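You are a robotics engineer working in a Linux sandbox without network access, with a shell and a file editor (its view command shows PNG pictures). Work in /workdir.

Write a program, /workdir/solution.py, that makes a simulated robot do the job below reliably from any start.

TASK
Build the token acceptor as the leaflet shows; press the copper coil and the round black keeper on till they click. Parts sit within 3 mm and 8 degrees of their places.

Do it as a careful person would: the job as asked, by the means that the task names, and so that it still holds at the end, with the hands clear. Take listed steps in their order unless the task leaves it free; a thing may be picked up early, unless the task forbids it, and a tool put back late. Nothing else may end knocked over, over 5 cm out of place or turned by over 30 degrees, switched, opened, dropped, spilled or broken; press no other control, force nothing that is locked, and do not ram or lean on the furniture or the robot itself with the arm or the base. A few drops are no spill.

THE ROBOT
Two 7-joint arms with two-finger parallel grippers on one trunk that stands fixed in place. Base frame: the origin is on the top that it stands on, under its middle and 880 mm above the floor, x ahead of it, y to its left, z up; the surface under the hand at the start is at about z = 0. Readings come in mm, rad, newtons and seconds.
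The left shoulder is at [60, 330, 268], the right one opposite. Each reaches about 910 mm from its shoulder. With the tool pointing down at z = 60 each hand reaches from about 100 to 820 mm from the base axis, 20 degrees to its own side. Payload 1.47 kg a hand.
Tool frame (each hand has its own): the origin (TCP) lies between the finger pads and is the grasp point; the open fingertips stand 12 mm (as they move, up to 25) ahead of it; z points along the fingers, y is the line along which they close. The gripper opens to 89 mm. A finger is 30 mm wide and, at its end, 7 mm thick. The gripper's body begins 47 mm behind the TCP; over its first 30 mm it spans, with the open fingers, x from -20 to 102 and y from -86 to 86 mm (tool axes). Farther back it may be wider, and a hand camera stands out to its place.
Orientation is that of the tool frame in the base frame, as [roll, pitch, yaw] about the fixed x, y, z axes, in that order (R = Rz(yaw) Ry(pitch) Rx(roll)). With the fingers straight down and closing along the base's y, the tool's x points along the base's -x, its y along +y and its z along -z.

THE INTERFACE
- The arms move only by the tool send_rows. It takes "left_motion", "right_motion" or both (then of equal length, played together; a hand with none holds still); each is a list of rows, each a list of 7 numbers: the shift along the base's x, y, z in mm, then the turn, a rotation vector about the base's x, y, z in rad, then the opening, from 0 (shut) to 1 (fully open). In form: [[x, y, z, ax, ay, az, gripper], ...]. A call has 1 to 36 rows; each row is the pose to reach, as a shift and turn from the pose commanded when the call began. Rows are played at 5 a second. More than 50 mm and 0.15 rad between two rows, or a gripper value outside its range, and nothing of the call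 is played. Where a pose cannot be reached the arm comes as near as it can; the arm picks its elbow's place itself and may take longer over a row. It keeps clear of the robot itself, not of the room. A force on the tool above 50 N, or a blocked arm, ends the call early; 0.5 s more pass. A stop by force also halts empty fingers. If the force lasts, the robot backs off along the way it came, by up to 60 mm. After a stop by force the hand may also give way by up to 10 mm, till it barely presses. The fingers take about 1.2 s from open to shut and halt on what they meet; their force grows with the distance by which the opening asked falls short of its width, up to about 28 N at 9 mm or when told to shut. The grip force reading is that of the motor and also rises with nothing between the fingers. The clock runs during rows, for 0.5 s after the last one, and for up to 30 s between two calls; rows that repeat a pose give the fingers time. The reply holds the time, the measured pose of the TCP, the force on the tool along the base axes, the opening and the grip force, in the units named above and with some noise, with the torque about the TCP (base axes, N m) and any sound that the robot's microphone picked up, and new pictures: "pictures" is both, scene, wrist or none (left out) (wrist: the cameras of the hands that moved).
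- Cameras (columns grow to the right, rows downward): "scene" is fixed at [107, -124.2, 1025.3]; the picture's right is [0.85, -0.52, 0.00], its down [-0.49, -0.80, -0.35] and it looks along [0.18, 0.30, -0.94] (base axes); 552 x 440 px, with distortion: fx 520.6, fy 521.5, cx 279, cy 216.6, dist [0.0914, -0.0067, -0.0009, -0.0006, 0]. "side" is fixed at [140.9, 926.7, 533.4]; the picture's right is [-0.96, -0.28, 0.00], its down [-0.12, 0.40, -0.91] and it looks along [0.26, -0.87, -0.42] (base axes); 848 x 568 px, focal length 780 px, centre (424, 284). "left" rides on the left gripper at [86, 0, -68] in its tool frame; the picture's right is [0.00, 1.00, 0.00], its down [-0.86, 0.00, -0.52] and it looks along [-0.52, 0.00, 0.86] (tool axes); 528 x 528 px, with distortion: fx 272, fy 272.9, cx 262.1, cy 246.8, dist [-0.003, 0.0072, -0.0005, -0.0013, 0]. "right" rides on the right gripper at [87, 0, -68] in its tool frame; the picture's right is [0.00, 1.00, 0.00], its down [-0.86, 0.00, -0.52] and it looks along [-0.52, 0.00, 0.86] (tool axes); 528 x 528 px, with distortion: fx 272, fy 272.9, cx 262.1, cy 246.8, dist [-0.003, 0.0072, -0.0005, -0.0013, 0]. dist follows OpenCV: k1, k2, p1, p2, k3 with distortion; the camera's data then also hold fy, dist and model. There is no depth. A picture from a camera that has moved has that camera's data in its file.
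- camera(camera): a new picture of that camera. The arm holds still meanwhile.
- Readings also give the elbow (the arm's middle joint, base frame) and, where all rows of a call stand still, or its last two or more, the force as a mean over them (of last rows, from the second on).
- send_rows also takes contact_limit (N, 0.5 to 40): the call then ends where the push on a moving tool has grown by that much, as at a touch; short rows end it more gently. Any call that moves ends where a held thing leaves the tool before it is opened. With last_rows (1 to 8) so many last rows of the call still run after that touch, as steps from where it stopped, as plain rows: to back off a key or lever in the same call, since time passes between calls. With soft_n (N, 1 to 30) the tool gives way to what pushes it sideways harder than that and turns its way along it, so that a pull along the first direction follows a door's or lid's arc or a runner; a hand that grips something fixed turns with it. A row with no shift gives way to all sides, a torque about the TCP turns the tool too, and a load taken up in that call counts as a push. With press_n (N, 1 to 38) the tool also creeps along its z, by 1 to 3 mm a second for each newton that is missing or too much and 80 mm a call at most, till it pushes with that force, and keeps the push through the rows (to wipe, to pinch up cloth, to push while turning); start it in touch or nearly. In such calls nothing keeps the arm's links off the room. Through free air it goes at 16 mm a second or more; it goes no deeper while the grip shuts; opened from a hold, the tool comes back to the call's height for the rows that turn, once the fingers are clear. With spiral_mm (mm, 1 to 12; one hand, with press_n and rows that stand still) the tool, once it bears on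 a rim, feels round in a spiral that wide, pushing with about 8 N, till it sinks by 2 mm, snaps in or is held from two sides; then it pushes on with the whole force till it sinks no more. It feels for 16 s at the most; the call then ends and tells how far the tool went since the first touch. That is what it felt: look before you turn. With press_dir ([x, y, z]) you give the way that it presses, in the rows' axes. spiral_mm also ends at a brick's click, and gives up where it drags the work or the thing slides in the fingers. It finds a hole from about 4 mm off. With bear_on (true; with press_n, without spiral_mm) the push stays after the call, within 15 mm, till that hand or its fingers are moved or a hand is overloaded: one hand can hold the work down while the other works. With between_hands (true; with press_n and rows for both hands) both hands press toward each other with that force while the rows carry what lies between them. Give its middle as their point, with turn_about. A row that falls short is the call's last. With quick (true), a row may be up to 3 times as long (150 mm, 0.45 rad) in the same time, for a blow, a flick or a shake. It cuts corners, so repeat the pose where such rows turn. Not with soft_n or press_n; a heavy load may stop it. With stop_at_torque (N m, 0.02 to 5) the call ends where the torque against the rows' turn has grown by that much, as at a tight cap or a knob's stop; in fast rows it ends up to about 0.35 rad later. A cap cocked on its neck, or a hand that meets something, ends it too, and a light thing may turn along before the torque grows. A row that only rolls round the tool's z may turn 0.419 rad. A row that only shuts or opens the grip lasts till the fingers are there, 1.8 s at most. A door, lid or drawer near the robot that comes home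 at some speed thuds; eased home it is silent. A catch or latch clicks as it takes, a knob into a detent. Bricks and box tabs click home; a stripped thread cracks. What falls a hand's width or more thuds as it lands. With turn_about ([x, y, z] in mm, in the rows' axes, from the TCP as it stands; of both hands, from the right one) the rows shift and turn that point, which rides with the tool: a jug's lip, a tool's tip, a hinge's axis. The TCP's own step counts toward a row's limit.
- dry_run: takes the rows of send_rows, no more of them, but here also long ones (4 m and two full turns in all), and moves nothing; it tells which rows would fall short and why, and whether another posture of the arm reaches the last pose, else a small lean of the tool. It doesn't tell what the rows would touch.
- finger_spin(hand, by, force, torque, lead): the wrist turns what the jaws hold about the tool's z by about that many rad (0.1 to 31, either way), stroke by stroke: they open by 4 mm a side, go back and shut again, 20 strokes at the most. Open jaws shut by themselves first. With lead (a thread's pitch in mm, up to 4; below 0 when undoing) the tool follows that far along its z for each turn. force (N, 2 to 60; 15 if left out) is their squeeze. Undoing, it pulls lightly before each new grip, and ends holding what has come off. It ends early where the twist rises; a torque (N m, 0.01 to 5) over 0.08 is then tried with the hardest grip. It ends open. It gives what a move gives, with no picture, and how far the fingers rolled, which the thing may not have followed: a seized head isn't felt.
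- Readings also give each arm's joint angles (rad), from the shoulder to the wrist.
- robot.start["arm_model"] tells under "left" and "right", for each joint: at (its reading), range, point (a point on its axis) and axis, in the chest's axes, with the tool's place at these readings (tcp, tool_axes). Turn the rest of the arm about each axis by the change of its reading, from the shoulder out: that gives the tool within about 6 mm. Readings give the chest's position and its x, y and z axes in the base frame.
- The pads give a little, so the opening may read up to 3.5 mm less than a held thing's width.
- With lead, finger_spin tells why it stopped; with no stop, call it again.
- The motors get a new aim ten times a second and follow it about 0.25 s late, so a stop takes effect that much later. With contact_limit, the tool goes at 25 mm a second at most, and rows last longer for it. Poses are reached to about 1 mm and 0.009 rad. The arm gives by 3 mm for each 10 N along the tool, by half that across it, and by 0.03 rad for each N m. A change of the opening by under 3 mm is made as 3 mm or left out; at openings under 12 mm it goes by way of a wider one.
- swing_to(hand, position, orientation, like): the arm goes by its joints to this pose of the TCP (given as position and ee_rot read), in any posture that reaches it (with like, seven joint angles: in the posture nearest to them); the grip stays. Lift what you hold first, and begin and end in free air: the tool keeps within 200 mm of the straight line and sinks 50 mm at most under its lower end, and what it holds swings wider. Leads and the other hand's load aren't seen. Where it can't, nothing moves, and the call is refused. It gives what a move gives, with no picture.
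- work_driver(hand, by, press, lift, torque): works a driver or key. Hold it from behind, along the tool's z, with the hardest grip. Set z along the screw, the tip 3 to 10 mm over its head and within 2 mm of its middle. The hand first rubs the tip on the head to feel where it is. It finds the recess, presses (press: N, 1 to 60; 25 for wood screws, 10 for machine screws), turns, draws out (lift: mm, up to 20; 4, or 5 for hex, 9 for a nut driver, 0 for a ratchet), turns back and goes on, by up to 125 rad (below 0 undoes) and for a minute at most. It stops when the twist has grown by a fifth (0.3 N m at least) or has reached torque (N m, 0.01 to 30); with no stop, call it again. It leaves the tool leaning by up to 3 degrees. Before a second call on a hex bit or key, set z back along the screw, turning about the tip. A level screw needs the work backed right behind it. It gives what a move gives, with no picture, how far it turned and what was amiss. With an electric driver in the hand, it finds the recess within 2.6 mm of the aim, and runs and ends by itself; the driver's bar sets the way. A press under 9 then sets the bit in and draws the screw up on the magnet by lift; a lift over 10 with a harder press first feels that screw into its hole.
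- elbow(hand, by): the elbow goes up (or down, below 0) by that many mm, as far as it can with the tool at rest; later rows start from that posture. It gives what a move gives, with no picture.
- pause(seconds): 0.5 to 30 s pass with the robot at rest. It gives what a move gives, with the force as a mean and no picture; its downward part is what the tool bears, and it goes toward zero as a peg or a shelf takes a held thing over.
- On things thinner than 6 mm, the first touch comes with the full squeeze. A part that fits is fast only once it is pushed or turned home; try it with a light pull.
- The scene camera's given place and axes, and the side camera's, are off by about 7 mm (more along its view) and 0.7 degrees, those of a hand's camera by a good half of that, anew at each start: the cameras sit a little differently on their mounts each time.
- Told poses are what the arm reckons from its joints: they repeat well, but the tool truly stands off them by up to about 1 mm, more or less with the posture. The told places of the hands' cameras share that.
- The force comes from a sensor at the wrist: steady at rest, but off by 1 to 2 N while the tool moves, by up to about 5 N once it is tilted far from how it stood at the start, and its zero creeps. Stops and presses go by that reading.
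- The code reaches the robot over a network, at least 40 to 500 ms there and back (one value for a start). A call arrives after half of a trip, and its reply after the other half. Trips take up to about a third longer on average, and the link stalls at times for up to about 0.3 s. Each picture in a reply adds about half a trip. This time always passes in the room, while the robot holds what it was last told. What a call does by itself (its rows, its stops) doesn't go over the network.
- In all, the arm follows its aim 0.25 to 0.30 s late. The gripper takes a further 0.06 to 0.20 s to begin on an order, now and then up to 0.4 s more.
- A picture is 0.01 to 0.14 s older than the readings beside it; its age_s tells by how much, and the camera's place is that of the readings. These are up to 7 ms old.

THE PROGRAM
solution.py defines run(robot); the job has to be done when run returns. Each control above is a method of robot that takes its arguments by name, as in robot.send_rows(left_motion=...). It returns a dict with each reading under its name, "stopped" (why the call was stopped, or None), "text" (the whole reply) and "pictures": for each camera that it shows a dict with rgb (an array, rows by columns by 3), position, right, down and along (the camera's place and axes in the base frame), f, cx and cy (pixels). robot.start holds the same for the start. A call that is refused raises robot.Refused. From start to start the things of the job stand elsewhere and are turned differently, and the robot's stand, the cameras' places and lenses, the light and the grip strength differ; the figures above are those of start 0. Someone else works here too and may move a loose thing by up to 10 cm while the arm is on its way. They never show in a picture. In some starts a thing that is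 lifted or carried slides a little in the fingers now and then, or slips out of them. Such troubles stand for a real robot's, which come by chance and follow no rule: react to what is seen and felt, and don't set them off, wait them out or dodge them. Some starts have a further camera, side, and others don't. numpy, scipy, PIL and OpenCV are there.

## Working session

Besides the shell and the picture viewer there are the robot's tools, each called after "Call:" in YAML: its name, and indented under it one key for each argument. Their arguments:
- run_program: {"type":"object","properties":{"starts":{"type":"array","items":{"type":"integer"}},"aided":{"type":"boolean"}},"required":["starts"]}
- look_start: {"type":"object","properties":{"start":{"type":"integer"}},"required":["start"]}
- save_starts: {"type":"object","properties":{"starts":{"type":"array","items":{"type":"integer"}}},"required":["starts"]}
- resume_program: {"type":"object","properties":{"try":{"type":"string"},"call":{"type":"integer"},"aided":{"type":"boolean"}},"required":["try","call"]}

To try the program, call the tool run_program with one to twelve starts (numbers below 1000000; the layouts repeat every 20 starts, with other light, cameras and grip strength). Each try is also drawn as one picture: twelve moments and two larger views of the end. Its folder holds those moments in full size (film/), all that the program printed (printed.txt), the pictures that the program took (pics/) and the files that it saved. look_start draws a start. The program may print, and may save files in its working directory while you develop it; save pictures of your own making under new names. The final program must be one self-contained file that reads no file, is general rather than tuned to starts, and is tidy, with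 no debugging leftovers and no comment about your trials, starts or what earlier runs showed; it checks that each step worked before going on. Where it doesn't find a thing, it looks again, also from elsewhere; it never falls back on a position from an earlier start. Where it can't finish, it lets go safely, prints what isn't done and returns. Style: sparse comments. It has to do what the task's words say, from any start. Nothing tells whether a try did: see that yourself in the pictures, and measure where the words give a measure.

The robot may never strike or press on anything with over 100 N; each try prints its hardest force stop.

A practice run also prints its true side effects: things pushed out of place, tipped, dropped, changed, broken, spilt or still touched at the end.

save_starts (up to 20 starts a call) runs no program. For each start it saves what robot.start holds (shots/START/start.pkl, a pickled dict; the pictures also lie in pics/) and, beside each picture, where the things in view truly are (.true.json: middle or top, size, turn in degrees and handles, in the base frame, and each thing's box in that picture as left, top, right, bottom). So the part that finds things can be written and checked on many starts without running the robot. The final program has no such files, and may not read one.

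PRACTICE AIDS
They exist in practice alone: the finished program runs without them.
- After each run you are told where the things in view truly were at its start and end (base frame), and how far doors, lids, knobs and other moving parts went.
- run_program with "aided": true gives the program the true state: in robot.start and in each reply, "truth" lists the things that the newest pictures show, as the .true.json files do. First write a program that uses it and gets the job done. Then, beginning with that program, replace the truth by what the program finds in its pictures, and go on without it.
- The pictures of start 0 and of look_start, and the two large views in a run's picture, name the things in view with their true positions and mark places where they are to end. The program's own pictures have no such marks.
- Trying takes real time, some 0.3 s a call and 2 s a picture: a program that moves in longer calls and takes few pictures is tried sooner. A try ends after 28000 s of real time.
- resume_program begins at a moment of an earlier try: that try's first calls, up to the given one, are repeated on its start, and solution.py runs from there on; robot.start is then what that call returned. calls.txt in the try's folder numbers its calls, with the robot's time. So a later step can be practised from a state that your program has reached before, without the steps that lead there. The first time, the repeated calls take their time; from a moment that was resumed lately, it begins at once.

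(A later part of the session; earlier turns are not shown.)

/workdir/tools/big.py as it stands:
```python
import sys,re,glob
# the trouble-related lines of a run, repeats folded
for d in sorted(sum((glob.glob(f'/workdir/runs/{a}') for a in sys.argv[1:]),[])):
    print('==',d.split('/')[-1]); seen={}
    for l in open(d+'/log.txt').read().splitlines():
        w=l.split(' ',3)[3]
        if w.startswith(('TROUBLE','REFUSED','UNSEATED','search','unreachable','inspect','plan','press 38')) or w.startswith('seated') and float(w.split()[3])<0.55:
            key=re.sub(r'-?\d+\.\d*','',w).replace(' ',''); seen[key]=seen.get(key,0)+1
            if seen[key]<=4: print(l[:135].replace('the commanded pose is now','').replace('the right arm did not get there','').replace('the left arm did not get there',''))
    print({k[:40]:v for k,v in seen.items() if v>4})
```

```bash
cd /workdir && ls && wc -l src/*.py && export OMP_NUM_THREADS=1 OPENBLAS_NUM_THREADS=1 && python tools/big.py 019_start17 019_start18 | cut -c1-220 | head -120
```

```text
data
out
pics
runs
shots
snaps
solution.py
src
start0
tools
  196 src/a_geom.py
  112 src/b_models.py
  304 src/c_view.py
  234 src/d_find.py
  195 src/e_hand.py
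  226 src/f_plan.py
  396 src/g_job.py
   65 src/z_dev.py
 1728 total
== 019_start17
30 79s p12 inspect slug magnet 0.81 ([ 294.56 -270.05    8.34] [ 0. -0.  1.])
31 79s p12 plan slug magnet True 2.16 right 22 37.00 79.38 0.05 36.15 0.00 [ 0.    0.   24.96]
37 98s p13 TROUBLE (dropped on purpose) slug magnet [282.6 -26.7  91.4]
39 101s p13 TROUBLE dropped
47 115s p15 inspect slug magnet 0.72 ([283.06 -26.31  49.32] [-0. -0.  1.])
53 128s p17 inspect weighing rocker 0.94 ([345.73 214.36   7.06] [0. 0. 1.])
54 128s p17 plan weighing rocker True 4.32 left 15 30.00 57.30 0.06 -41.19 0.00 [ 2.    0.74 24.48]
60 145s p18 TROUBLE the weighing rocker is not in the fingers as meant
68 160s p20 inspect weighing rocker gone
77 171s p24 search weighing rocker left [436.24 240.54   6.87]
83 187s p26 inspect weighing rocker 0.95 ([436.   240.44   7.03] [ 0. -0.  1.])
84 187s p26 plan weighing rocker True 4.69 left 15 30.00 49.53 0.06 -41.19 0.00 [ 2.    0.74 24.48]
91 209s p27 TROUBLE (dropped on purpose) weighing rocker [267.2  11.9 103.4]
93 212s p27 TROUBLE dropped
101 227s p29 inspect weighing rocker 0.85 ([266.72   9.35  48.22] [-0.  0.  1.])
107 240s p31 inspect token rail 0.91 ([ 207.49 -153.28   18.07] [-0.  0.  1.])
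108 240s p31 plan token rail True 1.86 right 12 27.00 -87.97 0.01 15.57 0.00 [-0.   -0.   21.42]
114 259s p32 TROUBLE (dropped on purpose) token rail [228.8  -7.4 113.1]
116 262s p32 TROUBLE dropped
124 276s p34 inspect token rail 0.96 ([228.92  -7.98  47.25] [0. 0. 1.])
130 288s p36 inspect lockout coil 0.86 ([399.35 146.22  19.52] [ 0. -0.  1.])
131 288s p36 plan lockout coil True 1.60 left 22 37.00 28.45 0.03 -29.84 0.00 [ 0.    0.   19.96]
136 307s p37 TROUBLE (dropped on purpose) lockout coil [302.8 -21.9 134.9]
138 310s p37 TROUBLE dropped
145 323s p39 inspect lockout coil gone
153 334s p43 search lockout coil right False
162 357s p47 search lockout coil left False
171 390s p51 search lockout coil right False
180 418s p55 search lockout coil left [487.06  31.7    7.9 ]
185 445s p57 inspect lockout coil gone
194 455s p61 search lockout coil left [487.32  30.98   7.46]
199 471s p63 inspect lockout coil gone
208 482s p67 search lockout coil left False
217 501s p71 search lockout coil right [487.25  30.9    7.87]
223 533s p73 inspect lockout coil 0.75 ([487.06  31.08   7.29] [0. 0. 1.])
223 533s p73 TROUBLE no way was found to take the lockout coil
231 551s p75 inspect lockout coil gone
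240 564s p79 search lockout coil left [486.68  31.3    7.51]
245 578s p81 inspect lockout coil 0.75 ([487.16  31.28   7.69] [ 0. -0.  1.])
245 578s p81 TROUBLE no way was found to take the lockout coil
262 607s p87 search lockout coil left [487.59  31.05   7.48]
267 622s p89 inspect lockout coil 0.75 ([487.16  31.19   7.56] [0. 0. 1.])
267 622s p89 TROUBLE no way was found to take the lockout coil
275 642s p91 TROUBLE no way was found to take the lockout coil
292 672s p97 search lockout coil left False
301 690s p101 search lockout coil right False
346 790s p119 search lockout coil left False
355 810s p123 search lockout coil right False
409 928s p145 search lockout coil right [487.28  30.85   7.71]
{'inspectlockoutcoil([][])': 8, 'inspectlockoutcoilgone': 13, 'searchlockoutcoilleftFalse': 5, 'searchlockoutcoilleft[]': 10, 'TROUBLEnowaywasfoundtotakethelockoutcoil': 7}
== 019_start18
30 92s p12 inspect slug magnet 0.81 ([ 175.11 -215.49   20.07] [-0. -0.  1.])
31 92s p12 plan slug magnet True 5.48 right 22 37.00 -10.79 12.00 41.09 12.01 [ 6.    0.   26.46]
36 109s p13 TROUBLE (dropped on purpose) slug magnet [264.9 -98.8 134.8]
38 113s p13 TROUBLE dropped
45 126s p15 inspect slug magnet 0.86 ([265.32 -97.85  49.47] [-0. -0.  1.])
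46 126s p15 plan slug magnet True 5.81 right 16 31.00 -60.40 12.00 -48.73 12.00 [ 4.   -0.   26.99]
66 173s p20 inspect weighing rocker 0.79 ([323.99 135.95   7.49] [ 0.16 -0.99  0.02])
67 173s p20 plan weighing rocker False 18.97 left 40 55.00 97.19 9.24 -67.53 59.00 [-8.    1.73 22.37]
83 226s p23 inspect weighing rocker 0.99 ([349.99 175.95   7.27] [-0. -0.  1.])
84 226s p23 plan weighing rocker True 7.59 left 15 30.00 21.40 0.05 142.34 0.00 [-2.   -0.74 24.48]
89 245s p24 TROUBLE (dropped on purpose) weighing rocker [297.   36.  134.6]
91 249s p24 TROUBLE dropped
99 266s p26 inspect weighing rocker 0.84 ([309.05  25.3   19.62] [-0.24 -0.97  0.01])
100 266s p26 plan weighing rocker False 36.68 left 14 29.00 -31.50 0.85 -60.76 0.85 [ 5.    0.88 19.47]
105 286s p27 TROUBLE  (stopped in row 10 (left hand): the held thing left the tool; the commanded pose is
113 304s p29 inspect weighing rocker gone
122 318s p33 search weighing rocker left [343.36  27.78  19.31]
127 338s p35 inspect weighing rocker 0.93 ([342.77  28.09  19.22] [-0. -0.  1.])
128 338s p35 plan weighing rocker True 4.64 left 15 30.00 -83.91 0.03 -37.66 0.00 [ 2.    0.74 24.48]
146 388s p40 inspect token rail 0.92 ([151.77  -5.14  13.38] [ 0.21 -0.26  0.94])
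147 388s p40 plan token rail False 5.80 right 12 27.00 -22.98 19.20 57.76 24.33 [-2.   -0.   27.92]
160 428s p43 inspect token rail 1.01 ([ 348.88 -334.98    5.97] [0. 0. 1.])
161 428s p43 plan token rail True 1.47 right 12 27.00 59.62 0.07 19.03 0.00 [-0.    0.   21.42]
167 449s p44 TROUBLE (dropped on purpose) token rail [232.7 -70.4 134.2]
169 453s p44 TROUBLE dropped
176 467s p46 inspect token rail 0.94 ([239.19 -70.07  47.14] [ 0. -0.  1.])
177 467s p46 plan token rail True 10.58 right 12 27.00 7.59 12.00 18.91 11.94 [-8.    0.   27.42]
195 513s p51 inspect lockout coil 0.94 ([273.35 134.62   8.13] [-0. -0.  1.])
196 513s p51 plan lockout coil True 3.04 left 22 37.00 -37.52 0.01 -17.02 0.00 [-0.    0.   18.96]
201 532s p52 TROUBLE (dropped on purpose) lockout coil [ 281.8 -108.6  127.7]
203 536s p52 TROUBLE dropped
210 550s p54 inspect lockout coil 0.74 ([ 282.44 -107.93   49.46] [0. 0. 1.])
222 578s p56 inspect credit switch 1.00 ([ 273.98 -194.27   18.24] [0. 0. 1.])
223 578s p56 plan credit switch True 2.04 right 16 31.00 19.37 0.01 41.31 0.00 [10.    0.   21.49]
228 598s p57 TROUBLE (dropped on purpose) credit switch [ 245.8 -120.6   92.6]
238 618s p59 inspect credit switch 0.77 ([ 246.29 -109.79   47.77] [0. 0. 1.])
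246 636s p63 UNSEATED weighing rocker
260 670s p72 UNSEATED weighing rocker
276 702s p84 inspect gate plate 0.83 ([ 411.9  -170.19   12.64] [-0.  0.  1.])
277 702s p84 plan gate plate True 0.75 right 12 27.00 59.92 0.10 36.39 0.00 [-0.   -0.   19.92]
282 723s p85 TROUBLE (dropped on purpose) gate plate [ 311.1 -100.4  135.3]
291 740s p87 inspect gate plate 0.24 ([ 312.39 -107.22   11.82] [-0.01 -0.3   0.95])
293 747s p88 inspect gate plate 0.78 ([ 308.78 -127.11   54.8 ] [ 0.   -0.93  0.38])
293 747s p88 TROUBLE no way was found to take the gate plate
298 765s p90 inspect gate plate 0.72 ([ 308.88 -127.05   55.13] [ 0.   -0.93  0.38])
298 765s p90 TROUBLE no way was found to take the gate plate
303 782s p92 TROUBLE no way was found to take the gate plate
308 799s p94 TROUBLE no way was found to take the gate plate
{'TROUBLEdropped': 6, 'inspectweighingrocker([][])': 6, 'inspectgateplate([][])': 28, 'TROUBLEnowaywasfoundtotakethegateplate': 23}
```

```bash
cd /workdir && cat src/g_job.py
```

```text
from f_plan import *
from z_dev import note, keep, checkpoint, sabotage, TWEAK  # DEV


# ---------------------------------------------------------------- the job

HOPS = [(0, 0), (0, 0), (0.8, 0), (-0.8, 0), (0, 0.7), (0, -0.7), (0.7, 0.6), (-0.7, -0.6), (0.7, -0.6), (-0.7, 0.6),
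        (1.6, 0), (-1.6, 0)]


class Job:
    def __init__(self, robot):
        self.robot = robot
        self.hands = [Hand(robot, "left"), Hand(robot, "right")]
        self.bench = None
        self.loose, self.last_seen, self.seated, self.clicked = {}, {}, [], set()

    def use(self, hand):
        for other in self.hands:
            if other is not hand and not other.parked:
                other.park()
        return hand

    def nearer_first(self, point):
        return self.hands if point[1] > 0 else self.hands[::-1]

    def relief(self, but):
        bench = self.bench
        return Relief([(BOARD, bench.board), (BACKDROP, bench.board), (CHASSIS, bench.chassis), (FEET, np.eye(4))]
                      + [(part.shape, bench.seat(part)) for part in self.seated if part is not but]
                      + [(part.shape, T) for part, T in self.loose.items() if part is not but])

    # ---- looking

    def look(self, hand, goal=None, margin=0):
        if goal is not None:
            self.use(hand).travel(goal)
        picture = self.robot.camera(camera=hand.side)["pictures"][hand.side]
        hand.now = camera_pose(picture) @ inv(hand.camera)
        keep(self, hand, picture)  # DEV
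        return View(picture, hand.mount, [(gripper(round(max(hand.gap - margin, 0))), hand.now)])

    def furnished(self, view, but=None):
        """The view, told of what stands in it; the gate plate is clear and dims what is under it."""
        shown = [part for part in self.seated if part in (ON_TOP if PLATE in self.seated else INSIDE) and part is not but]
        view.blockers = view.blockers[:1] + [(CHASSIS, self.bench.chassis)] + [(part.shape, self.bench.seat(part)) for part in shown]
        return view

    def scan(self, hand, goal=None):
        return self.furnished(self.look(hand, goal)).segment(self.bench)

    def follow_chassis(self, view):
        score, frame = sighted(view, self.bench.chassis)
        note("frame", score, offset(frame, self.bench.chassis))  # DEV
        if score < 0.3:
            return self.bench.chassis
        self.bench.chassis = slid(self.bench.chassis, offset(frame, self.bench.chassis)[[0, 1, 5]])
        return frame

    def stations(self, hand, shift=(0, 0), twist=0):
        return [tool(carry(self.bench.board, [x + shift[0], (140 + shift[1]) * hand.sign, z]), twist * hand.sign)
                for x, z in ((120, 165), (-27, 200))]

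    def survey(self):
        """Find the chassis, how each camera sits on its hand, and the parts."""
        self.bench, views = Bench(find_board([View(self.robot.start["pictures"]["scene"])])), []
        for hand in self.hands:
            hand.move(pose(hand.aim[:3, :3], [min(hand.aim[0, 3], 285), hand.aim[1, 3], 205]))
            hand.park()
        for hand in self.hands:
            for twists in ((80, 0, -80), (55, -25, -100), (100, 25, -55)):
                goals = [hand.over(self.bench.chassis[:3, 3] + 143 * Z, twist * hand.sign) for twist in twists]
                seen = [self.look(hand, goal) for goal in self.stations(hand) + goals]
                mount, frame = calibrate(seen[1:], find_board(seen))
                for view in seen:
                    view.T = view.told @ mount
                note("calib", hand.side, frame[:3, 3], edge_support(seen[2:], CHASSIS, frame))  # DEV
                if edge_support(seen[2:], CHASSIS, frame) > 0.45:
                    break
            else:
                raise Trouble("the chassis was not found")
            hand.mount, self.bench = mount, Bench(frame)
            views += [self.furnished(view).segment(self.bench) for view in seen]
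        self.loose = identify(PARTS, views, self.bench)
        note("survey", [part.name for part in PARTS if part not in self.loose])  # DEV

    def search(self, part, shift, twist):
        """Look over the table again, with the other hand too unless the part shows plainly."""
        last, views = self.last_seen.get(part, self.bench.chassis)[:3, 3], []
        for hand, least in zip(self.nearer_first(last), (SURE, 0.42)):
            over_chassis = [hand.over(self.bench.chassis[:3, 3] + 160 * Z, twist + side) for side in (40, -40)]
            views += [self.scan(hand, goal) for goal in self.stations(hand, shift, twist) + over_chassis]
            self.loose.update(identify([other for other in PARTS if other not in self.seated], views, self.bench, least))
            note("search", part.name, hand.side, part in self.loose and self.loose[part][:3, 3])  # DEV
            if part in self.loose:
                return True
        return False

    def inspect(self, part):
        """Measure how the part lies, from close by; False if it is not where it was."""
        point = part.centre(self.loose[part])
        hand, views = self.nearer_first(point)[0], []
        for twists in ((45, -45), (-100,), (0,), (100,)):
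            for twist in twists:
                goals = [backed(hand.over(point, twist, tilt), 125 if part is PLATE else 108) for tilt in (0, -12, -24, -32)]
                views.insert(0, self.scan(hand, next((T for T in goals if hand.fold(T) > 145), goals[-1])))
                spots = [spot for spot in patches(part, views[:2], self.bench) if np.linalg.norm((spot - point)[:2]) < 25]
            if not spots:
                note("inspect", part.name, "gone")  # DEV
                return False
            spot = min(spots, key=lambda spot: np.linalg.norm(spot - point))
            score, T = locate(part, views[:2], spot, self.bench, self.loose[part])
            note("inspect", part.name, score, T if T is None else (T[:3, 3], T[2, :3]))  # DEV
            if score > SURE - 0.03 * (len(views) - 2):
                self.loose[part] = T
                return True
        return False

    def in_place(self, part, T, slack):
        distance, degrees = apart(part.nearest(T, self.bench.seat(part)), self.bench.seat(part))
        return distance < slack and degrees < 5.5

    def is_seated(self, hand, part, felt=True):
        """Whether the part is in its place; one view will do for a part that was felt all the way down."""
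        views = []
        for twist in (None, 60, -60):
            goal = None if twist is None else backed(hand.over(part.centre(self.bench.seat(part)), twist), 90)
            views.append(self.furnished(self.look(hand, goal), part))
            self.follow_chassis(views[-1])
            self.furnished(views[-1], part).segment(self.bench)
            rise, tip = (0.05, 0.05) if twist is None else (3, 0.12)
            T = refine(part, views, self.bench.seat(part), (2, 2, rise, tip, tip, 0.1), reach=4)
            note("seated", part.name, likeness(part, views, T), offset(T, self.bench.seat(part)))  # DEV
            if (likeness(part, views, T) > (0.42 if part is KEEPER else 0.55) and (felt or len(views) > 1)
                    and self.in_place(part, T, 1.5 if twist is None else 2.2)):
                return True
        return False

    # ---- taking a part

    def choose(self, part, tried, detours):
        """The cheapest plan within the arm's reach; plans like those tried before cost more."""
        def cost(plan):
            return plan.cost + (0 if plan.final else 8 + 6 * detours) + 7 * sum(map(plan.resemblance, tried))

        T = self.loose[part]
        near, far = self.nearer_first(T[:3, 3])
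        planner = Planner(part, T, self.bench, self.relief(part), {near: 0, far: 4} if abs(T[1, 3]) < 140 else {near: 0})
        plans, only_direct = planner.direct(), True
        for _ in range(30):
            if only_direct and min(map(cost, plans), default=NEVER) > 14:
                plans, only_direct = plans + planner.aside(), False
            if not plans:
                break
            plan = min(plans, key=cost)
            plans.remove(plan)
            tried.append(plan)
            hand = self.use(plan.hand)
            if hand.can_reach(raised(backed(plan.pick, 50)), plan.pick, *across(plan.pick, plan.release), plan.release):
                note("plan", part.name, plan.final, plan.cost, hand.side, plan.width, plan.gap, hand.twist(plan.pick), angle(plan.pick[:3, 2], -Z), hand.twist(plan.release), angle(plan.release[:3, 2], -Z), part.centre(plan.held))  # DEV
                return plan
            note("unreachable", plan.cost, plan.hand.side)  # DEV
        raise Trouble(f"no way was found to take the {part.name}")

    def take(self, part, plan):
        """Grip the part and return its pose in the tool."""
        hand = plan.hand
        hand.opening = plan.gap / WIDEST
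        hand.travel(backed(plan.pick, 50))
        if abs(hand.gap - plan.gap) > 2:
            hand.set_gap(plan.gap)
        view = self.scan(hand)
        T = refine(part, [view], plan.pick @ plan.held, (1.5, 1.5, 0.1, 0.005, 0.005, 0.02), reach=4)
        note("pregrasp", likeness(part, [view], T), offset(T, plan.pick @ plan.held))  # DEV
        if likeness(part, [view], T) < 0.4:
            raise Trouble(f"the {part.name} is not where it was")
        self.loose[part] = T
        plan.pick = T @ inv(plan.held)
        if hand.feel(backed(plan.pick, 28), plan.pick, force=6, stride=4.5) and apart(hand.now, plan.pick)[0] > 2.5:
            raise Trouble(f"a finger met something at the {part.name}")
        held = pose(plan.held[:3, :3], (inv(hand.now) @ T)[:3, 3])
        held[1, 3] = plan.held[1, 3]
        note("at pick", offset(hand.now, plan.pick), hand.reply["stopped"])  # DEV
        hand.set_gap(0)
        note("grip", hand.gap, plan.width)  # DEV
        if not -3.8 < hand.gap - plan.width < 1.5:
            hand.set_gap(plan.gap)
            raise Trouble(f"the {part.name} is not in the fingers as meant")
        hand.clicked = False
        hand.held = part.name, held  # DEV
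        return held

    def check_grip(self, part, plan):
        if plan.hand.gap < plan.width - 3.8:
            raise Trouble(f"the {part.name} has slipped out")

    def bring(self, part, plan, *goals):
        sabotage(part, plan, goals)  # DEV
        plan.hand.move(*goals)
        self.check_grip(part, plan)

    # ---- putting it down

    def put_down(self, part, plan, release, held):
        hand = plan.hand
        self.bring(part, plan, *across(hand.aim, release), shifted(release, 14 * Z))
        hand.feel(release, force=5, stride=2.5)
        note("put down", offset(hand.now, release), hand.reply["stopped"])  # DEV
        self.loose[part] = laid_flat(part, hand.now @ held, self.bench)
        hand.set_gap(plan.gap if release is plan.pick else plan.width + 14)
        hand.move(raised(hand.aim, CARRY))

    def line_up(self, part, plan, goal, held, *way):
        """Hold the part over its place; return the chassis' frame and the part's pose in the tool."""
        hand, frame, seen = plan.hand, self.bench.chassis, held
        for height in (part.entry + 12, part.entry + 8, part.entry + 8):
            self.bring(part, plan, *way, frame @ shifted(goal, height * Z) @ inv(seen))
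            view, before, way = self.furnished(self.look(hand, margin=2)), seen, ()
            seen = pose_in_hand(part, view, hand.now, held)
            view.blockers += [(part.shape, hand.now @ seen)] * (part is not PLATE)
            frame = self.follow_chassis(view)
            if apart(seen, before)[0] < 2 and apart(seen, before)[1] < 2.5:
                break
            release = frame @ goal @ inv(seen)
            if (angle(release[:3, 2], -Z) > 32
                    or self.relief(part).crowding(release[:3, :3], release[None, :3, 3] + Z, plan.width)[0] >= NEVER):
                raise Trouble(f"the {part.name} has slid too far in the fingers")
            held = seen
        return frame, seen

    def put_in(self, part, plan, held):
        """Lower the part into its place, trying around it where it meets a rim; True if it was felt all the way down."""
        hand = plan.hand
        goal = part.nearest(part.place, inv(self.bench.chassis) @ plan.release @ plan.held)
        way = shifted(hand.aim, 12 * Z), *across(hand.aim, plan.release)
        engaged, on_posts = max(part.entry - 3.5, 2.8), part in (PLATE, LEVER)

        def to_go():
            return (inv(frame) @ hand.now @ held)[2, 3] - goal[2, 3]

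        def sink(*goals, force=4):
            hand.feel(*goals, force=force, stride=1.2)
            note("down", attempt, offset(inv(frame) @ hand.now @ held, goal), force, bool(hand.reply["stopped"]))  # DEV
            self.check_grip(part, plan)

        def wiggle():
            pivot, start = frame @ (KEEPER.place if on_posts else part.place), hand.aim
            for degrees in (0, 0.7, -0.7, 1.5, -1.5) + (() if on_posts else (2.5, -2.5)):
                if to_go() > 2.5 and part not in PRESSED:
                    turned = pivot @ pose(turn(Z, degrees)) @ inv(pivot) @ start
                    sink(shifted(hand.aim, 1.5 * Z), shifted(turned, 1.5 * Z), shifted(turned, -(to_go() + 1.5) * Z), force=6)

        for attempt, hop in enumerate(HOPS[:6] if on_posts else HOPS + [(1.6 * x, 2 * y) for x, y in HOPS]):
            afresh = on_posts or attempt % 6 == 0
            if afresh:
                frame, held = self.line_up(part, plan, goal, held, *way)
                frame = nudged(frame, TWEAK.get(part.name, np.zeros(6)))  # DEV
                way = ()
            home = frame @ goal @ inv(held)
            home = shifted(home, (home[:3, :2] @ hop) * [1, 1, 0])
            if afresh:
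                hand.settle(shifted(home, (part.entry + 4) * Z))
                sink(shifted(hand.aim, -(to_go() + 1.5) * Z))
            else:
                sink(shifted(hand.aim, 2 * Z), shifted(home, (part.entry + 1.5) * Z), shifted(home, -1.5 * Z))
            if to_go() < engaged:
                wiggle()
                if to_go() < 2.5 or not on_posts:
                    break
                hand.move(shifted(hand.aim, (part.entry + 4 - to_go()) * Z), stride=4)
            elif to_go() < part.entry:
                engaged = max(engaged, to_go() - 1.5)
        else:
            raise Trouble(f"the {part.name} does not go into its place")
        self.loose[part], down = frame @ goal, to_go() < 2.5
        hand.set_gap(plan.width + RELEASE)
        hand.move(shifted(hand.aim, 45 * Z))
        return down

    def press(self, hand, part):
        """Push the part home with shut fingertips, harder each time, till it clicks."""
        top = carry(self.bench.seat(part), part.shape.corners[:, 2].max() * Z)
        goal = tool(top + fingertip(0) * Z, heading_of(hand.aim))
        hand.opening = 0.0
        hand.travel(shifted(goal, 35 * Z))
        for forces in ((16, 27, 38), (38, 38)):
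            hand.move(*[shifted(goal, 14 * Z)] * 4)
            hand.feel(shifted(goal, -3 * Z), force=4, stride=2)
            note("touch", offset(hand.now, goal))  # DEV
            for force in forces:
                if not hand.clicked:
                    hand.push([hand.aim] * 6, force)
                    note("press", force, offset(hand.now, goal), hand.reply[hand.side + "_ft_force"], hand.clicked)  # DEV
            hand.ease(30)
            if hand.clicked:
                break
        return hand.clicked

    # ---- the whole job

    def fit(self, part):
        tried, detours, stuck = [], 0, False
        outlooks = itertools.cycle((((0, 0), 0), ((-20, 70), 50), ((0, -60), -50)))
        for _ in range(24):
            plan = held = None
            try:
                if part not in self.loose and not self.search(part, *next(outlooks)):
                    continue
                if not self.inspect(part):
                    self.last_seen[part] = self.loose.pop(part)
                    continue
                hand = self.nearer_first(self.loose[part][:3, 3])[0]
                if apart(self.loose[part], self.bench.seat(part))[0] > 8:
                    self.clicked.discard(part)
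                if part not in self.clicked and (stuck or not self.in_place(part, self.loose[part], 2)):
                    plan = self.choose(part, tried, detours)
                    hand, held, stuck = plan.hand, self.take(part, plan), False
                    if not plan.final:
                        self.put_down(part, plan, plan.release, held)
                        detours += 1
                        continue
                    down = self.put_in(part, plan, held)
                    if part in PRESSED and hand.clicked:
                        self.clicked.add(part)
                    elif not self.is_seated(hand, part, down):
                        continue
                if part in PRESSED and part not in self.clicked:
                    hand.clicked = False
                    stuck = not self.press(hand, part)
                    if stuck:
                        continue
                    self.clicked.add(part)
                del self.loose[part]
                return self.seated.append(part)
            except (Trouble, self.robot.Refused) as trouble:
                note("TROUBLE", trouble)  # DEV
                self.recover(part, plan, held)
        raise Trouble(f"the {part.name} could not be fitted")

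    def recover(self, part, plan, held):
        """Put back what is still held, or note where it fell, and lift the hands clear."""
        if held is not None and plan.hand.opening == 0:
            hand = plan.hand
            try:
                self.check_grip(part, plan)
                self.put_down(part, plan, plan.pick, held)
            except Trouble:
                if hand.gap > 4:
                    hand.feel(shifted(hand.aim, -TRAVEL * Z), force=4, stride=4)
                self.loose[part] = laid_flat(part, hand.now @ held, self.bench)
                hand.set_gap(plan.gap)
        for hand in self.hands:
            if not hand.parked and hand.aim[2, 3] < CARRY - 5:
                hand.send(hand.route([backed(hand.aim, 20), raised(backed(hand.aim, 20), CARRY)]))
        self.stand_clear()

    def check(self, parts):
        """Look at these parts once more; any that has left its place is to be fitted again."""
        hand = min(self.hands, key=lambda hand: hand.parked)
        for part in parts:
            if not self.is_seated(hand, part):
                note("UNSEATED", part.name)  # DEV
                self.seated.remove(part)
                self.loose[part] = self.bench.seat(part)

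    def work(self):
        if self.bench is None:
            self.survey()
        for stage, open_to_view in ((INSIDE, INSIDE), (PARTS, [KEEPER])):
            for _ in range(3):
                missing = [part for part in stage if part not in self.seated]
                for part in missing:
                    checkpoint(self)  # DEV
                    self.fit(part)
                if missing:
                    self.check(open_to_view)
            if any(part not in self.seated for part in stage):
                raise Trouble("a part does not stay in its place")

    def stand_clear(self):
        for hand in self.hands:
            try:
                if not hand.parked:
                    hand.park()
            except (Trouble, self.robot.Refused) as trouble:
                print("A hand could not be parked:", trouble)


def run(robot):
    job = Job(robot)
    try:
        job.work()
        print("The token acceptor is built.")
    except (Trouble, robot.Refused) as trouble:
        print(f"Stopped: {trouble}. Not fitted:", ", ".join(part.name for part in PARTS if part not in job.seated))
    job.stand_clear()
```

```bash
cd /workdir && cat src/header.txt src/a_geom.py src/b_models.py
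```

```text
"""Build the token acceptor: find the parts with the hand cameras, fit them in the leaflet's order, press two home.

Lengths are in mm, poses are 4 x 4 matrices in the base frame, and plain angles are in degrees.
"""
import functools
import itertools

import cv2
import numpy as np
from scipy import ndimage
from scipy.spatial.transform import Rotation

X, Y, Z = np.eye(3)


# ---------------------------------------------------------------- poses and solids

def turn(axis, degrees):
    return Rotation.from_rotvec(np.radians(degrees) * np.asarray(axis, float)).as_matrix()


def pose(R=None, p=(0, 0, 0)):
    T = np.eye(4)
    T[:3, :3] = np.eye(3) if R is None else R
    T[:3, 3] = p
    return T


def inv(T):
    return pose(T[:3, :3].T, -T[:3, :3].T @ T[:3, 3])


def carry(T, points):
    return np.asarray(points, float) @ T[:3, :3].T + T[:3, 3]


def shifted(T, shift):
    return pose(T[:3, :3], T[:3, 3] + shift)


def nudged(T, step):
    """T shifted by step[:3] and turned about its own origin by the rotation vector step[3:]."""
    return pose(Rotation.from_rotvec(step[3:]).as_matrix() @ T[:3, :3], T[:3, 3] + step[:3])


def offset(T, origin):
    return np.r_[T[:3, 3] - origin[:3, 3], Rotation.from_matrix(T[:3, :3] @ origin[:3, :3].T).as_rotvec()]


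def apart(A, B):
    """Distance in mm and angle in degrees between two poses."""
    step = offset(A, B)
    return np.linalg.norm(step[:3]), np.degrees(np.linalg.norm(step[3:]))


def unit(v):
    v = np.asarray(v, float)
    return v / np.maximum(np.linalg.norm(v, axis=-1, keepdims=True), 1e-12)


def angle(a, b):
    return np.degrees(np.arccos(np.clip(unit(a) @ unit(b), -1, 1)))


def aligning(a, b):
    """The least turn that takes direction a to direction b."""
    axis = np.cross(a, b)
    if np.linalg.norm(axis) < 1e-9:
        axis = np.cross(a, X if abs(a[0]) < 0.9 else Y)
    return turn(unit(axis), angle(a, b))


def box(x0, x1, y0, y1, z0, z1, colour=None):
    lo, hi = np.array([x0, y0, z0], float), np.array([x1, y1, z1], float)
    return False, (lo + hi) / 2, (hi - lo) / 2, colour


def rod(x, y, radius, z0, z1, colour=None):
    return True, np.array([x, y, (z0 + z1) / 2]), np.array([radius, radius, (z1 - z0) / 2]), colour


SIGNS = np.array(list(itertools.product((-1, 1), repeat=3)), float)


def circle(count):
    a = (np.arange(count) + 0.5) * 2 * np.pi / count
    return np.c_[np.cos(a), np.sin(a), np.zeros(count)]


class Shape:
    """A union of boxes and upright rods, with upright holes; smooth solids show no edges and clear ones hide nothing."""

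    def __init__(self, solids, holes=(), spacing=1.2, smooth=(), clear=()):
        self.round = np.array([s[0] for s in solids])
        self.centre = np.array([s[1] for s in solids])
        self.half = np.array([s[2] for s in solids])
        self.colour = [s[3] for s in solids]
        self.holes = list(holes)
        self.spacing, self.smooth = spacing, smooth
        self.opaque = ~np.isin(np.arange(len(solids)), clear)
        self.hulls = [c + (np.r_[circle(20) - Z, circle(20) + Z] if r else SIGNS) * h for r, c, h, _ in solids]
        self.corners = np.vstack(self.hulls)
        self.radius = np.linalg.norm(self.corners, axis=1).max()
        edges = []
        for index, (is_round, c, h, _) in enumerate(solids):
            if is_round:
                edges += [self._rim(c + s * h[2] * Z, h[0], 1, s * Z, index) for s in (-1, 1)]
                continue
            for k, sa, sb in itertools.product(range(3), (-1, 1), (-1, 1)):
                along, a, b = np.eye(3)[[k, (k + 1) % 3, (k + 2) % 3]]
                edges.append(self._line(c + (sa * a + sb * b) * h, along, h[k], sa * a, sb * b, index))
        for x, y, radius, z, side in self.holes:
            edges.append(self._rim(np.array([x, y, z]), radius, -1, side * Z, -1))
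        self.edges = [np.concatenate(column) for column in zip(*edges)]

    def _line(self, middle, along, half, face_a, face_b, owner):
        count = max(1, int(round(2 * half / min(self.spacing * max(1, half / 16), 4))))
        reach = max(half - 0.9, 0)
        points = middle + np.outer(np.linspace(-reach, reach, count) if count > 1 else [0], along)
        return (points, *(np.tile(v, (count, 1)) for v in (along, face_a, face_b)), np.full(count, owner))

    def _rim(self, middle, radius, outward, face, owner):
        count = max(8, int(round(2 * np.pi * radius / self.spacing)))
        ring = circle(count)
        return middle + radius * ring, np.cross(Z, ring), outward * ring, np.tile(face, (count, 1)), np.full(count, owner)

    def painted(self, colour):
        return np.array([own in (("black", "copper") if colour == "coil" else (colour,)) for own in self.colour])

    def outline(self, eye):
        """Edge samples seen from eye: points, tangents, the two faces' normals and the solid they belong to."""
        edges = [self.edges]
        for index in np.flatnonzero(self.round):
            c, h = self.centre[index], self.half[index]
            toward = (eye - c) * [1, 1, 0]
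            distance = np.linalg.norm(toward)
            if distance > 1.5 * h[0] and h[2] > 1.2:
                for side in (-1, 1):
                    out = turn(Z, side * np.degrees(np.arccos(h[0] / distance))) @ toward / distance
                    lean = 0.5 * toward / distance
                    edges.append(self._line(c + h[0] * out, Z, h[2], out + lean, out - lean, index))
        edges = [np.concatenate(column) for column in zip(*edges)]
        return [column[~np.isin(edges[4], self.smooth)] for column in edges]

    def skin(self):
        """Points all over the solids, closer together on thin ones, and their normals."""
        points, normals = [], []
        for c, h in zip(self.centre, self.half):
            pitch = np.clip(0.55 * h.min(), 2, 7 if h.min() < 40 else 14)
            for k, side in itertools.product(range(3), (-1, 1)):
                lines = [[side * h[k]] if j == k else np.linspace(-h[j], h[j], int(2 * h[j] / pitch) + 2) for j in range(3)]
                face = c + np.stack(np.meshgrid(*lines), -1).reshape(-1, 3)
                points.append(face)
                normals.append(np.tile(side * np.eye(3)[k], (len(face), 1)))
        return np.vstack(points), np.vstack(normals)

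    def spans(self, start, way, grow=0.0):
        """Where the rays start + t * way enter and leave each solid."""
        o = np.atleast_2d(start)[:, None, :] - self.centre
        d = np.atleast_2d(way)[:, None, :]
        d = np.where(np.abs(d) < 1e-9, 1e-9, d)
        h = np.maximum(self.half + grow, 0.01)
        t0, t1 = (-h - o) / d, (h - o) / d
        near, far = np.minimum(t0, t1), np.maximum(t0, t1)
        enter, leave = near.max(2), far.min(2)
        if self.round.any():
            r = self.round
            a = (d[..., :2] ** 2).sum(2)
            b = (o[:, r, :2] * d[..., :2]).sum(2)
            square = b * b - a * ((o[:, r, :2] ** 2).sum(2) - h[r, 0] ** 2)
            root = np.sqrt(np.maximum(square, 0))
            enter[:, r] = np.maximum(near[:, r, 2], (-b - root) / a)
            leave[:, r] = np.where(square > 0, np.minimum(far[:, r, 2], (-b + root) / a), -np.inf)
        return enter, leave

    def hides(self, points, eye, grow=-0.06):
        enter, leave = self.spans(points, eye - points, grow)
        return ((enter < leave) & (leave > 0) & (enter < 1) & self.opaque).any(1)

    def first_hit(self, start, way):
        """The solid that each ray meets first (-1 for none) and how far along."""
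        enter, leave = self.spans(start, way)
        enter = np.where((enter < leave) & (leave > 0), enter, np.inf)
        depth = enter.min(1)
        return np.where(np.isfinite(depth), enter.argmin(1), -1), depth

    def distance(self, points):
        q = points[:, None, :] - self.centre
        d = np.abs(q) - self.half
        r = self.round
        d[:, r, 0] = np.hypot(q[:, r, 0], q[:, r, 1]) - self.half[r, 0]
        d[:, r, 1] = -1e3
        return (np.linalg.norm(np.maximum(d, 0), axis=2) + np.minimum(d.max(2), 0)).min(1)


def bore(x, y, radius, z0, z1):
    return [(x, y, radius, z0, -1), (x, y, radius, z1, 1)]


from a_geom import *


# ---------------------------------------------------------------- what things look like

class Part:
    """A loose part in its own frame; place is in the chassis' frame and grips are (closing axis, width), best first."""

    def __init__(self, name, colour, solids, holes, place, grips, alike=(), entry=10.0, is_round=False, **looks):
        self.name, self.colour, self.place, self.grips = name, colour, place, grips
        self.shape = Shape(solids, holes, **looks)
        self.alike = [pose(R) for R in (np.eye(3), *alike)]
        self.entry, self.is_round = entry, is_round
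        self.patch = np.flatnonzero(self.shape.painted(colour))
        volumes = self.shape.half[self.patch].prod(1)
        self.middle = volumes @ self.shape.centre[self.patch] / volumes.sum()
        self.area = (8 * volumes.sum()) ** (2 / 3)

    def centre(self, T):
        return carry(T, self.middle)

    def nearest(self, T, other):
        """Of the poses in which the part looks as it does in T, the one nearest to other."""
        poses = [T @ twin for twin in self.alike]
        if self.is_round:
            poses = [pose(aligning(other[:3, 2], P[:3, 2]) @ other[:3, :3], P[:3, 3]) for P in poses]
        return min(poses, key=lambda P: apart(P, other)[1])


def seat(x, y, z, yaw=0.0):
    return pose(turn(Z, yaw), (x, y, z))


HALF_TURNS = [turn(axis, 180) for axis in (X, Y, Z)]
RADIAL = [turn(Z, degrees) @ Y for degrees in range(0, 180, 20)]

MAGNET = Part("slug magnet", "black", [box(-10.75, 10.75, -7.75, 7.75, -7.75, 7.75, "black")], [], seat(28, 4, 49.5),
              [(Y, 16), (Z, 16), (X, 22)], entry=5.5,
              alike=HALF_TURNS + [turn(X, 90) @ R for R in (np.eye(3), *HALF_TURNS)])
ROCKER = Part("weighing rocker", "yellow",
              [rod(0, 0, 7.5, -7, 7, "yellow"), box(-22, -6, -4, 4, -7, 3, "yellow"),
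               box(6, 18, -3, 3, -7, 3, "yellow"), box(13, 18, -13, -3, -7, 3, "yellow")],
              bore(0, 0, 2.9, -7, 7), seat(12, 40, 48.5, -90),
              [(turn(Z, degrees) @ Y, 15) for degrees in (0, -4, -8, 8)] + [(Z, 14), (X, 40)], entry=12.5)
RAIL = Part("token rail", "yellow", [box(-31, 31, -6, 6, -6, 6, "yellow")],
            bore(-20, 0, 3, -6, 6) + bore(20, 0, 3, -6, 6), seat(-26, 22, 47.5, 78),
            [(Y, 12), (Z, 12), (X, 62)], alike=HALF_TURNS, entry=11.5)
COIL = Part("lockout coil", "coil",
            [rod(0, 0, 10.5, -6.4, 6.4, "copper"), rod(0, 0, 11, 6.4, 7.5, "black"), rod(0, 0, 11, -7.5, -6.4, "black")],
            bore(0, 0, 3.3, -7.5, 7.5), seat(27, -28, 49), [(axis, 22) for axis in RADIAL] + [(Z, 15)],
            alike=HALF_TURNS[:1], entry=11.5, is_round=True)
SWITCH = Part("credit switch", "blue",
              [box(-15, 15, -8, 8, -6, 6, "blue"), box(-13, -8, -10.7, -8, -2.7, 2.7, "red")]
              + [box(15, 23, y - 0.6, y + 0.6, -3, 3, "yellow") for y in (-5, 0, 5)],
              bore(-9, 0, 2.4, -6, 6) + bore(9, 0, 2.4, -6, 6), seat(-9, -30, 47.5, -90), [(Y, 16), (Z, 12), (X, 38)], entry=12)
PLATE = Part("gate plate", "teal", [box(-29.4, 5.4, -5.7, 5.7, 4.6, 18.4, "teal"), box(-67, 67, -46, 46, 0, 4)],
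             [(x, y, 3.6, 4, 1) for x, y in ((-56, 36), (56, 36), (56, -36))], seat(0, 0, 59.5, -90), [(Y, 12)],
             entry=25.5, clear=[1])
LEVER = Part("return lever", "red", [box(-45, 43, -7, 7, -5.5, 5.5, "red"), box(-26, -12, -30, -7, -5.5, 5.5, "red")],
             bore(-36, 0, 3.6, -5.5, 5.5) + bore(36, 0, 3.6, -5.5, 5.5), seat(0, -56, 69), [(Y, 14), (Z, 11), (Y, 37)], entry=21.5)
KEEPER = Part("lever keeper", "black", [rod(0, 0, 7.9, -7.2, 6.4, "black"), rod(0, 0, 5, -8, 8, "black")], [(0, 0, 3.3, -8, -1)],
              seat(36, -56, 82.5), [(axis, 16) for axis in RADIAL] + [(Z, 16)], entry=10.5, is_round=True, smooth=[1])
PARTS = [MAGNET, ROCKER, RAIL, COIL, SWITCH, PLATE, LEVER, KEEPER]
PRESSED, INSIDE, ON_TOP = [COIL, KEEPER], PARTS[:5], PARTS[6:]

DECK_TOP, PLATE_TOP = 41.5, 63.5
PINS = [(-30.16, 2.44, 2.4, 50.7), (-21.84, 41.56, 2.4, 50.7), (-9, -39, 1.9, 51.2), (-9, -21, 1.9, 51.2),
        (12, 40, 2.4, 52.7), (27, -28, 2.9, 51.7), (5.5, 56, 1.2, 45.7), (18.5, 56, 1.2, 45.7)]
CHASSIS = Shape(
    [box(-48, 48, -70, 70, 36.5, DECK_TOP), box(-52, 52, -75, 75, 12, 36), box(-48, 48, 70, 74.5, 36.5, 49.5),
     box(-55, 55, 75.3, 78.6, 17.5, 73.5), box(13.5, 16, -7.5, 15.5, DECK_TOP, 47), box(40, 42.5, -7.5, 15.5, DECK_TOP, 47),
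     box(16, 40, -7.5, -5, DECK_TOP, 47), box(16, 40, 13, 15.5, DECK_TOP, 47)]
    + [rod(x, y, radius, DECK_TOP, top) for x, y, radius, top in PINS]
    + [rod(x, y, 5, DECK_TOP, 59.5) for x, y in ((36, -56), (36, 56), (-36, -56), (-41, 60))]
    + [rod(36, -56, 3, 59.5, 84.5), rod(36, 56, 3, 59.5, 68), rod(-36, -56, 3, 59.5, 68)], spacing=2)
WALLS, FIRST_PIN = (2, 3), 8
DECK = Shape([box(-48, 48, -70, 70, DECK_TOP - 0.1, DECK_TOP)], spacing=4)
BOARD_TOP = 12.0
BOARD = Shape([box(-90, 220, -190, 190, 0, BOARD_TOP)], spacing=4)
BACKDROP = Shape([box(236 + 8 * k, 400, -600, 600, 0, 11.5 * (k + 1)) for k in range(16)]
                 + [box(240, 400, -600, -65, 0, 120), box(221, 400, -600, -185, 0, 48), box(120, 400, -650, -395, 0, 160),
                    box(-200, 400, 510, 650, 0, 90), box(-200, 400, -700, -600, 0, 160)], spacing=50)
FEET = Shape([rod(60, 330, 68, 0, 260), rod(60, -330, 68, 0, 260), rod(0, 0, 50, 0, 50), rod(0, 0, 24, 0, 400),
              box(-60, 83, -27, 27, 0, 118)], spacing=50)


class Bench:
    """The frames of the work board and of the chassis, which may slide on it."""

    def __init__(self, frame):
        self.board = self.chassis = frame

    def seat(self, part):
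        return self.chassis @ part.place


def fingertip(gap):
    """How far the fingertips stand ahead of the TCP."""
    return np.sqrt(55 ** 2 - (gap / 2 - 8.9) ** 2) - 30


@functools.lru_cache(200)
def gripper(gap, whole=False):
    """The fingers and the palm in the tool's frame; whole adds the camera and the wrist."""
    tip, inner = fingertip(gap), gap / 2
    solids = [box(-half, half, *sorted([side * (inner + near), side * (inner + far)]), tip - back, tip - front)
              for side in (-1, 1) for half, near, far, back, front in
              ((15, 0, 7, 41, 0), (5, 7, 12, 12, 5), (8.5, 7, 13.5, 45, 10), (15, 3, 26, 60, 38), (15, 0, 48, 88, 58))]
    solids.append(box(-31, 31, -53, 53, -150, -46))
    if whole:
        solids += [box(68, 104, -23, 23, -95, -47), box(-58, -30, -25, 25, -140, -82), rod(0, 0, 50, -290, -150)]
    return Shape(solids, spacing=9)
```

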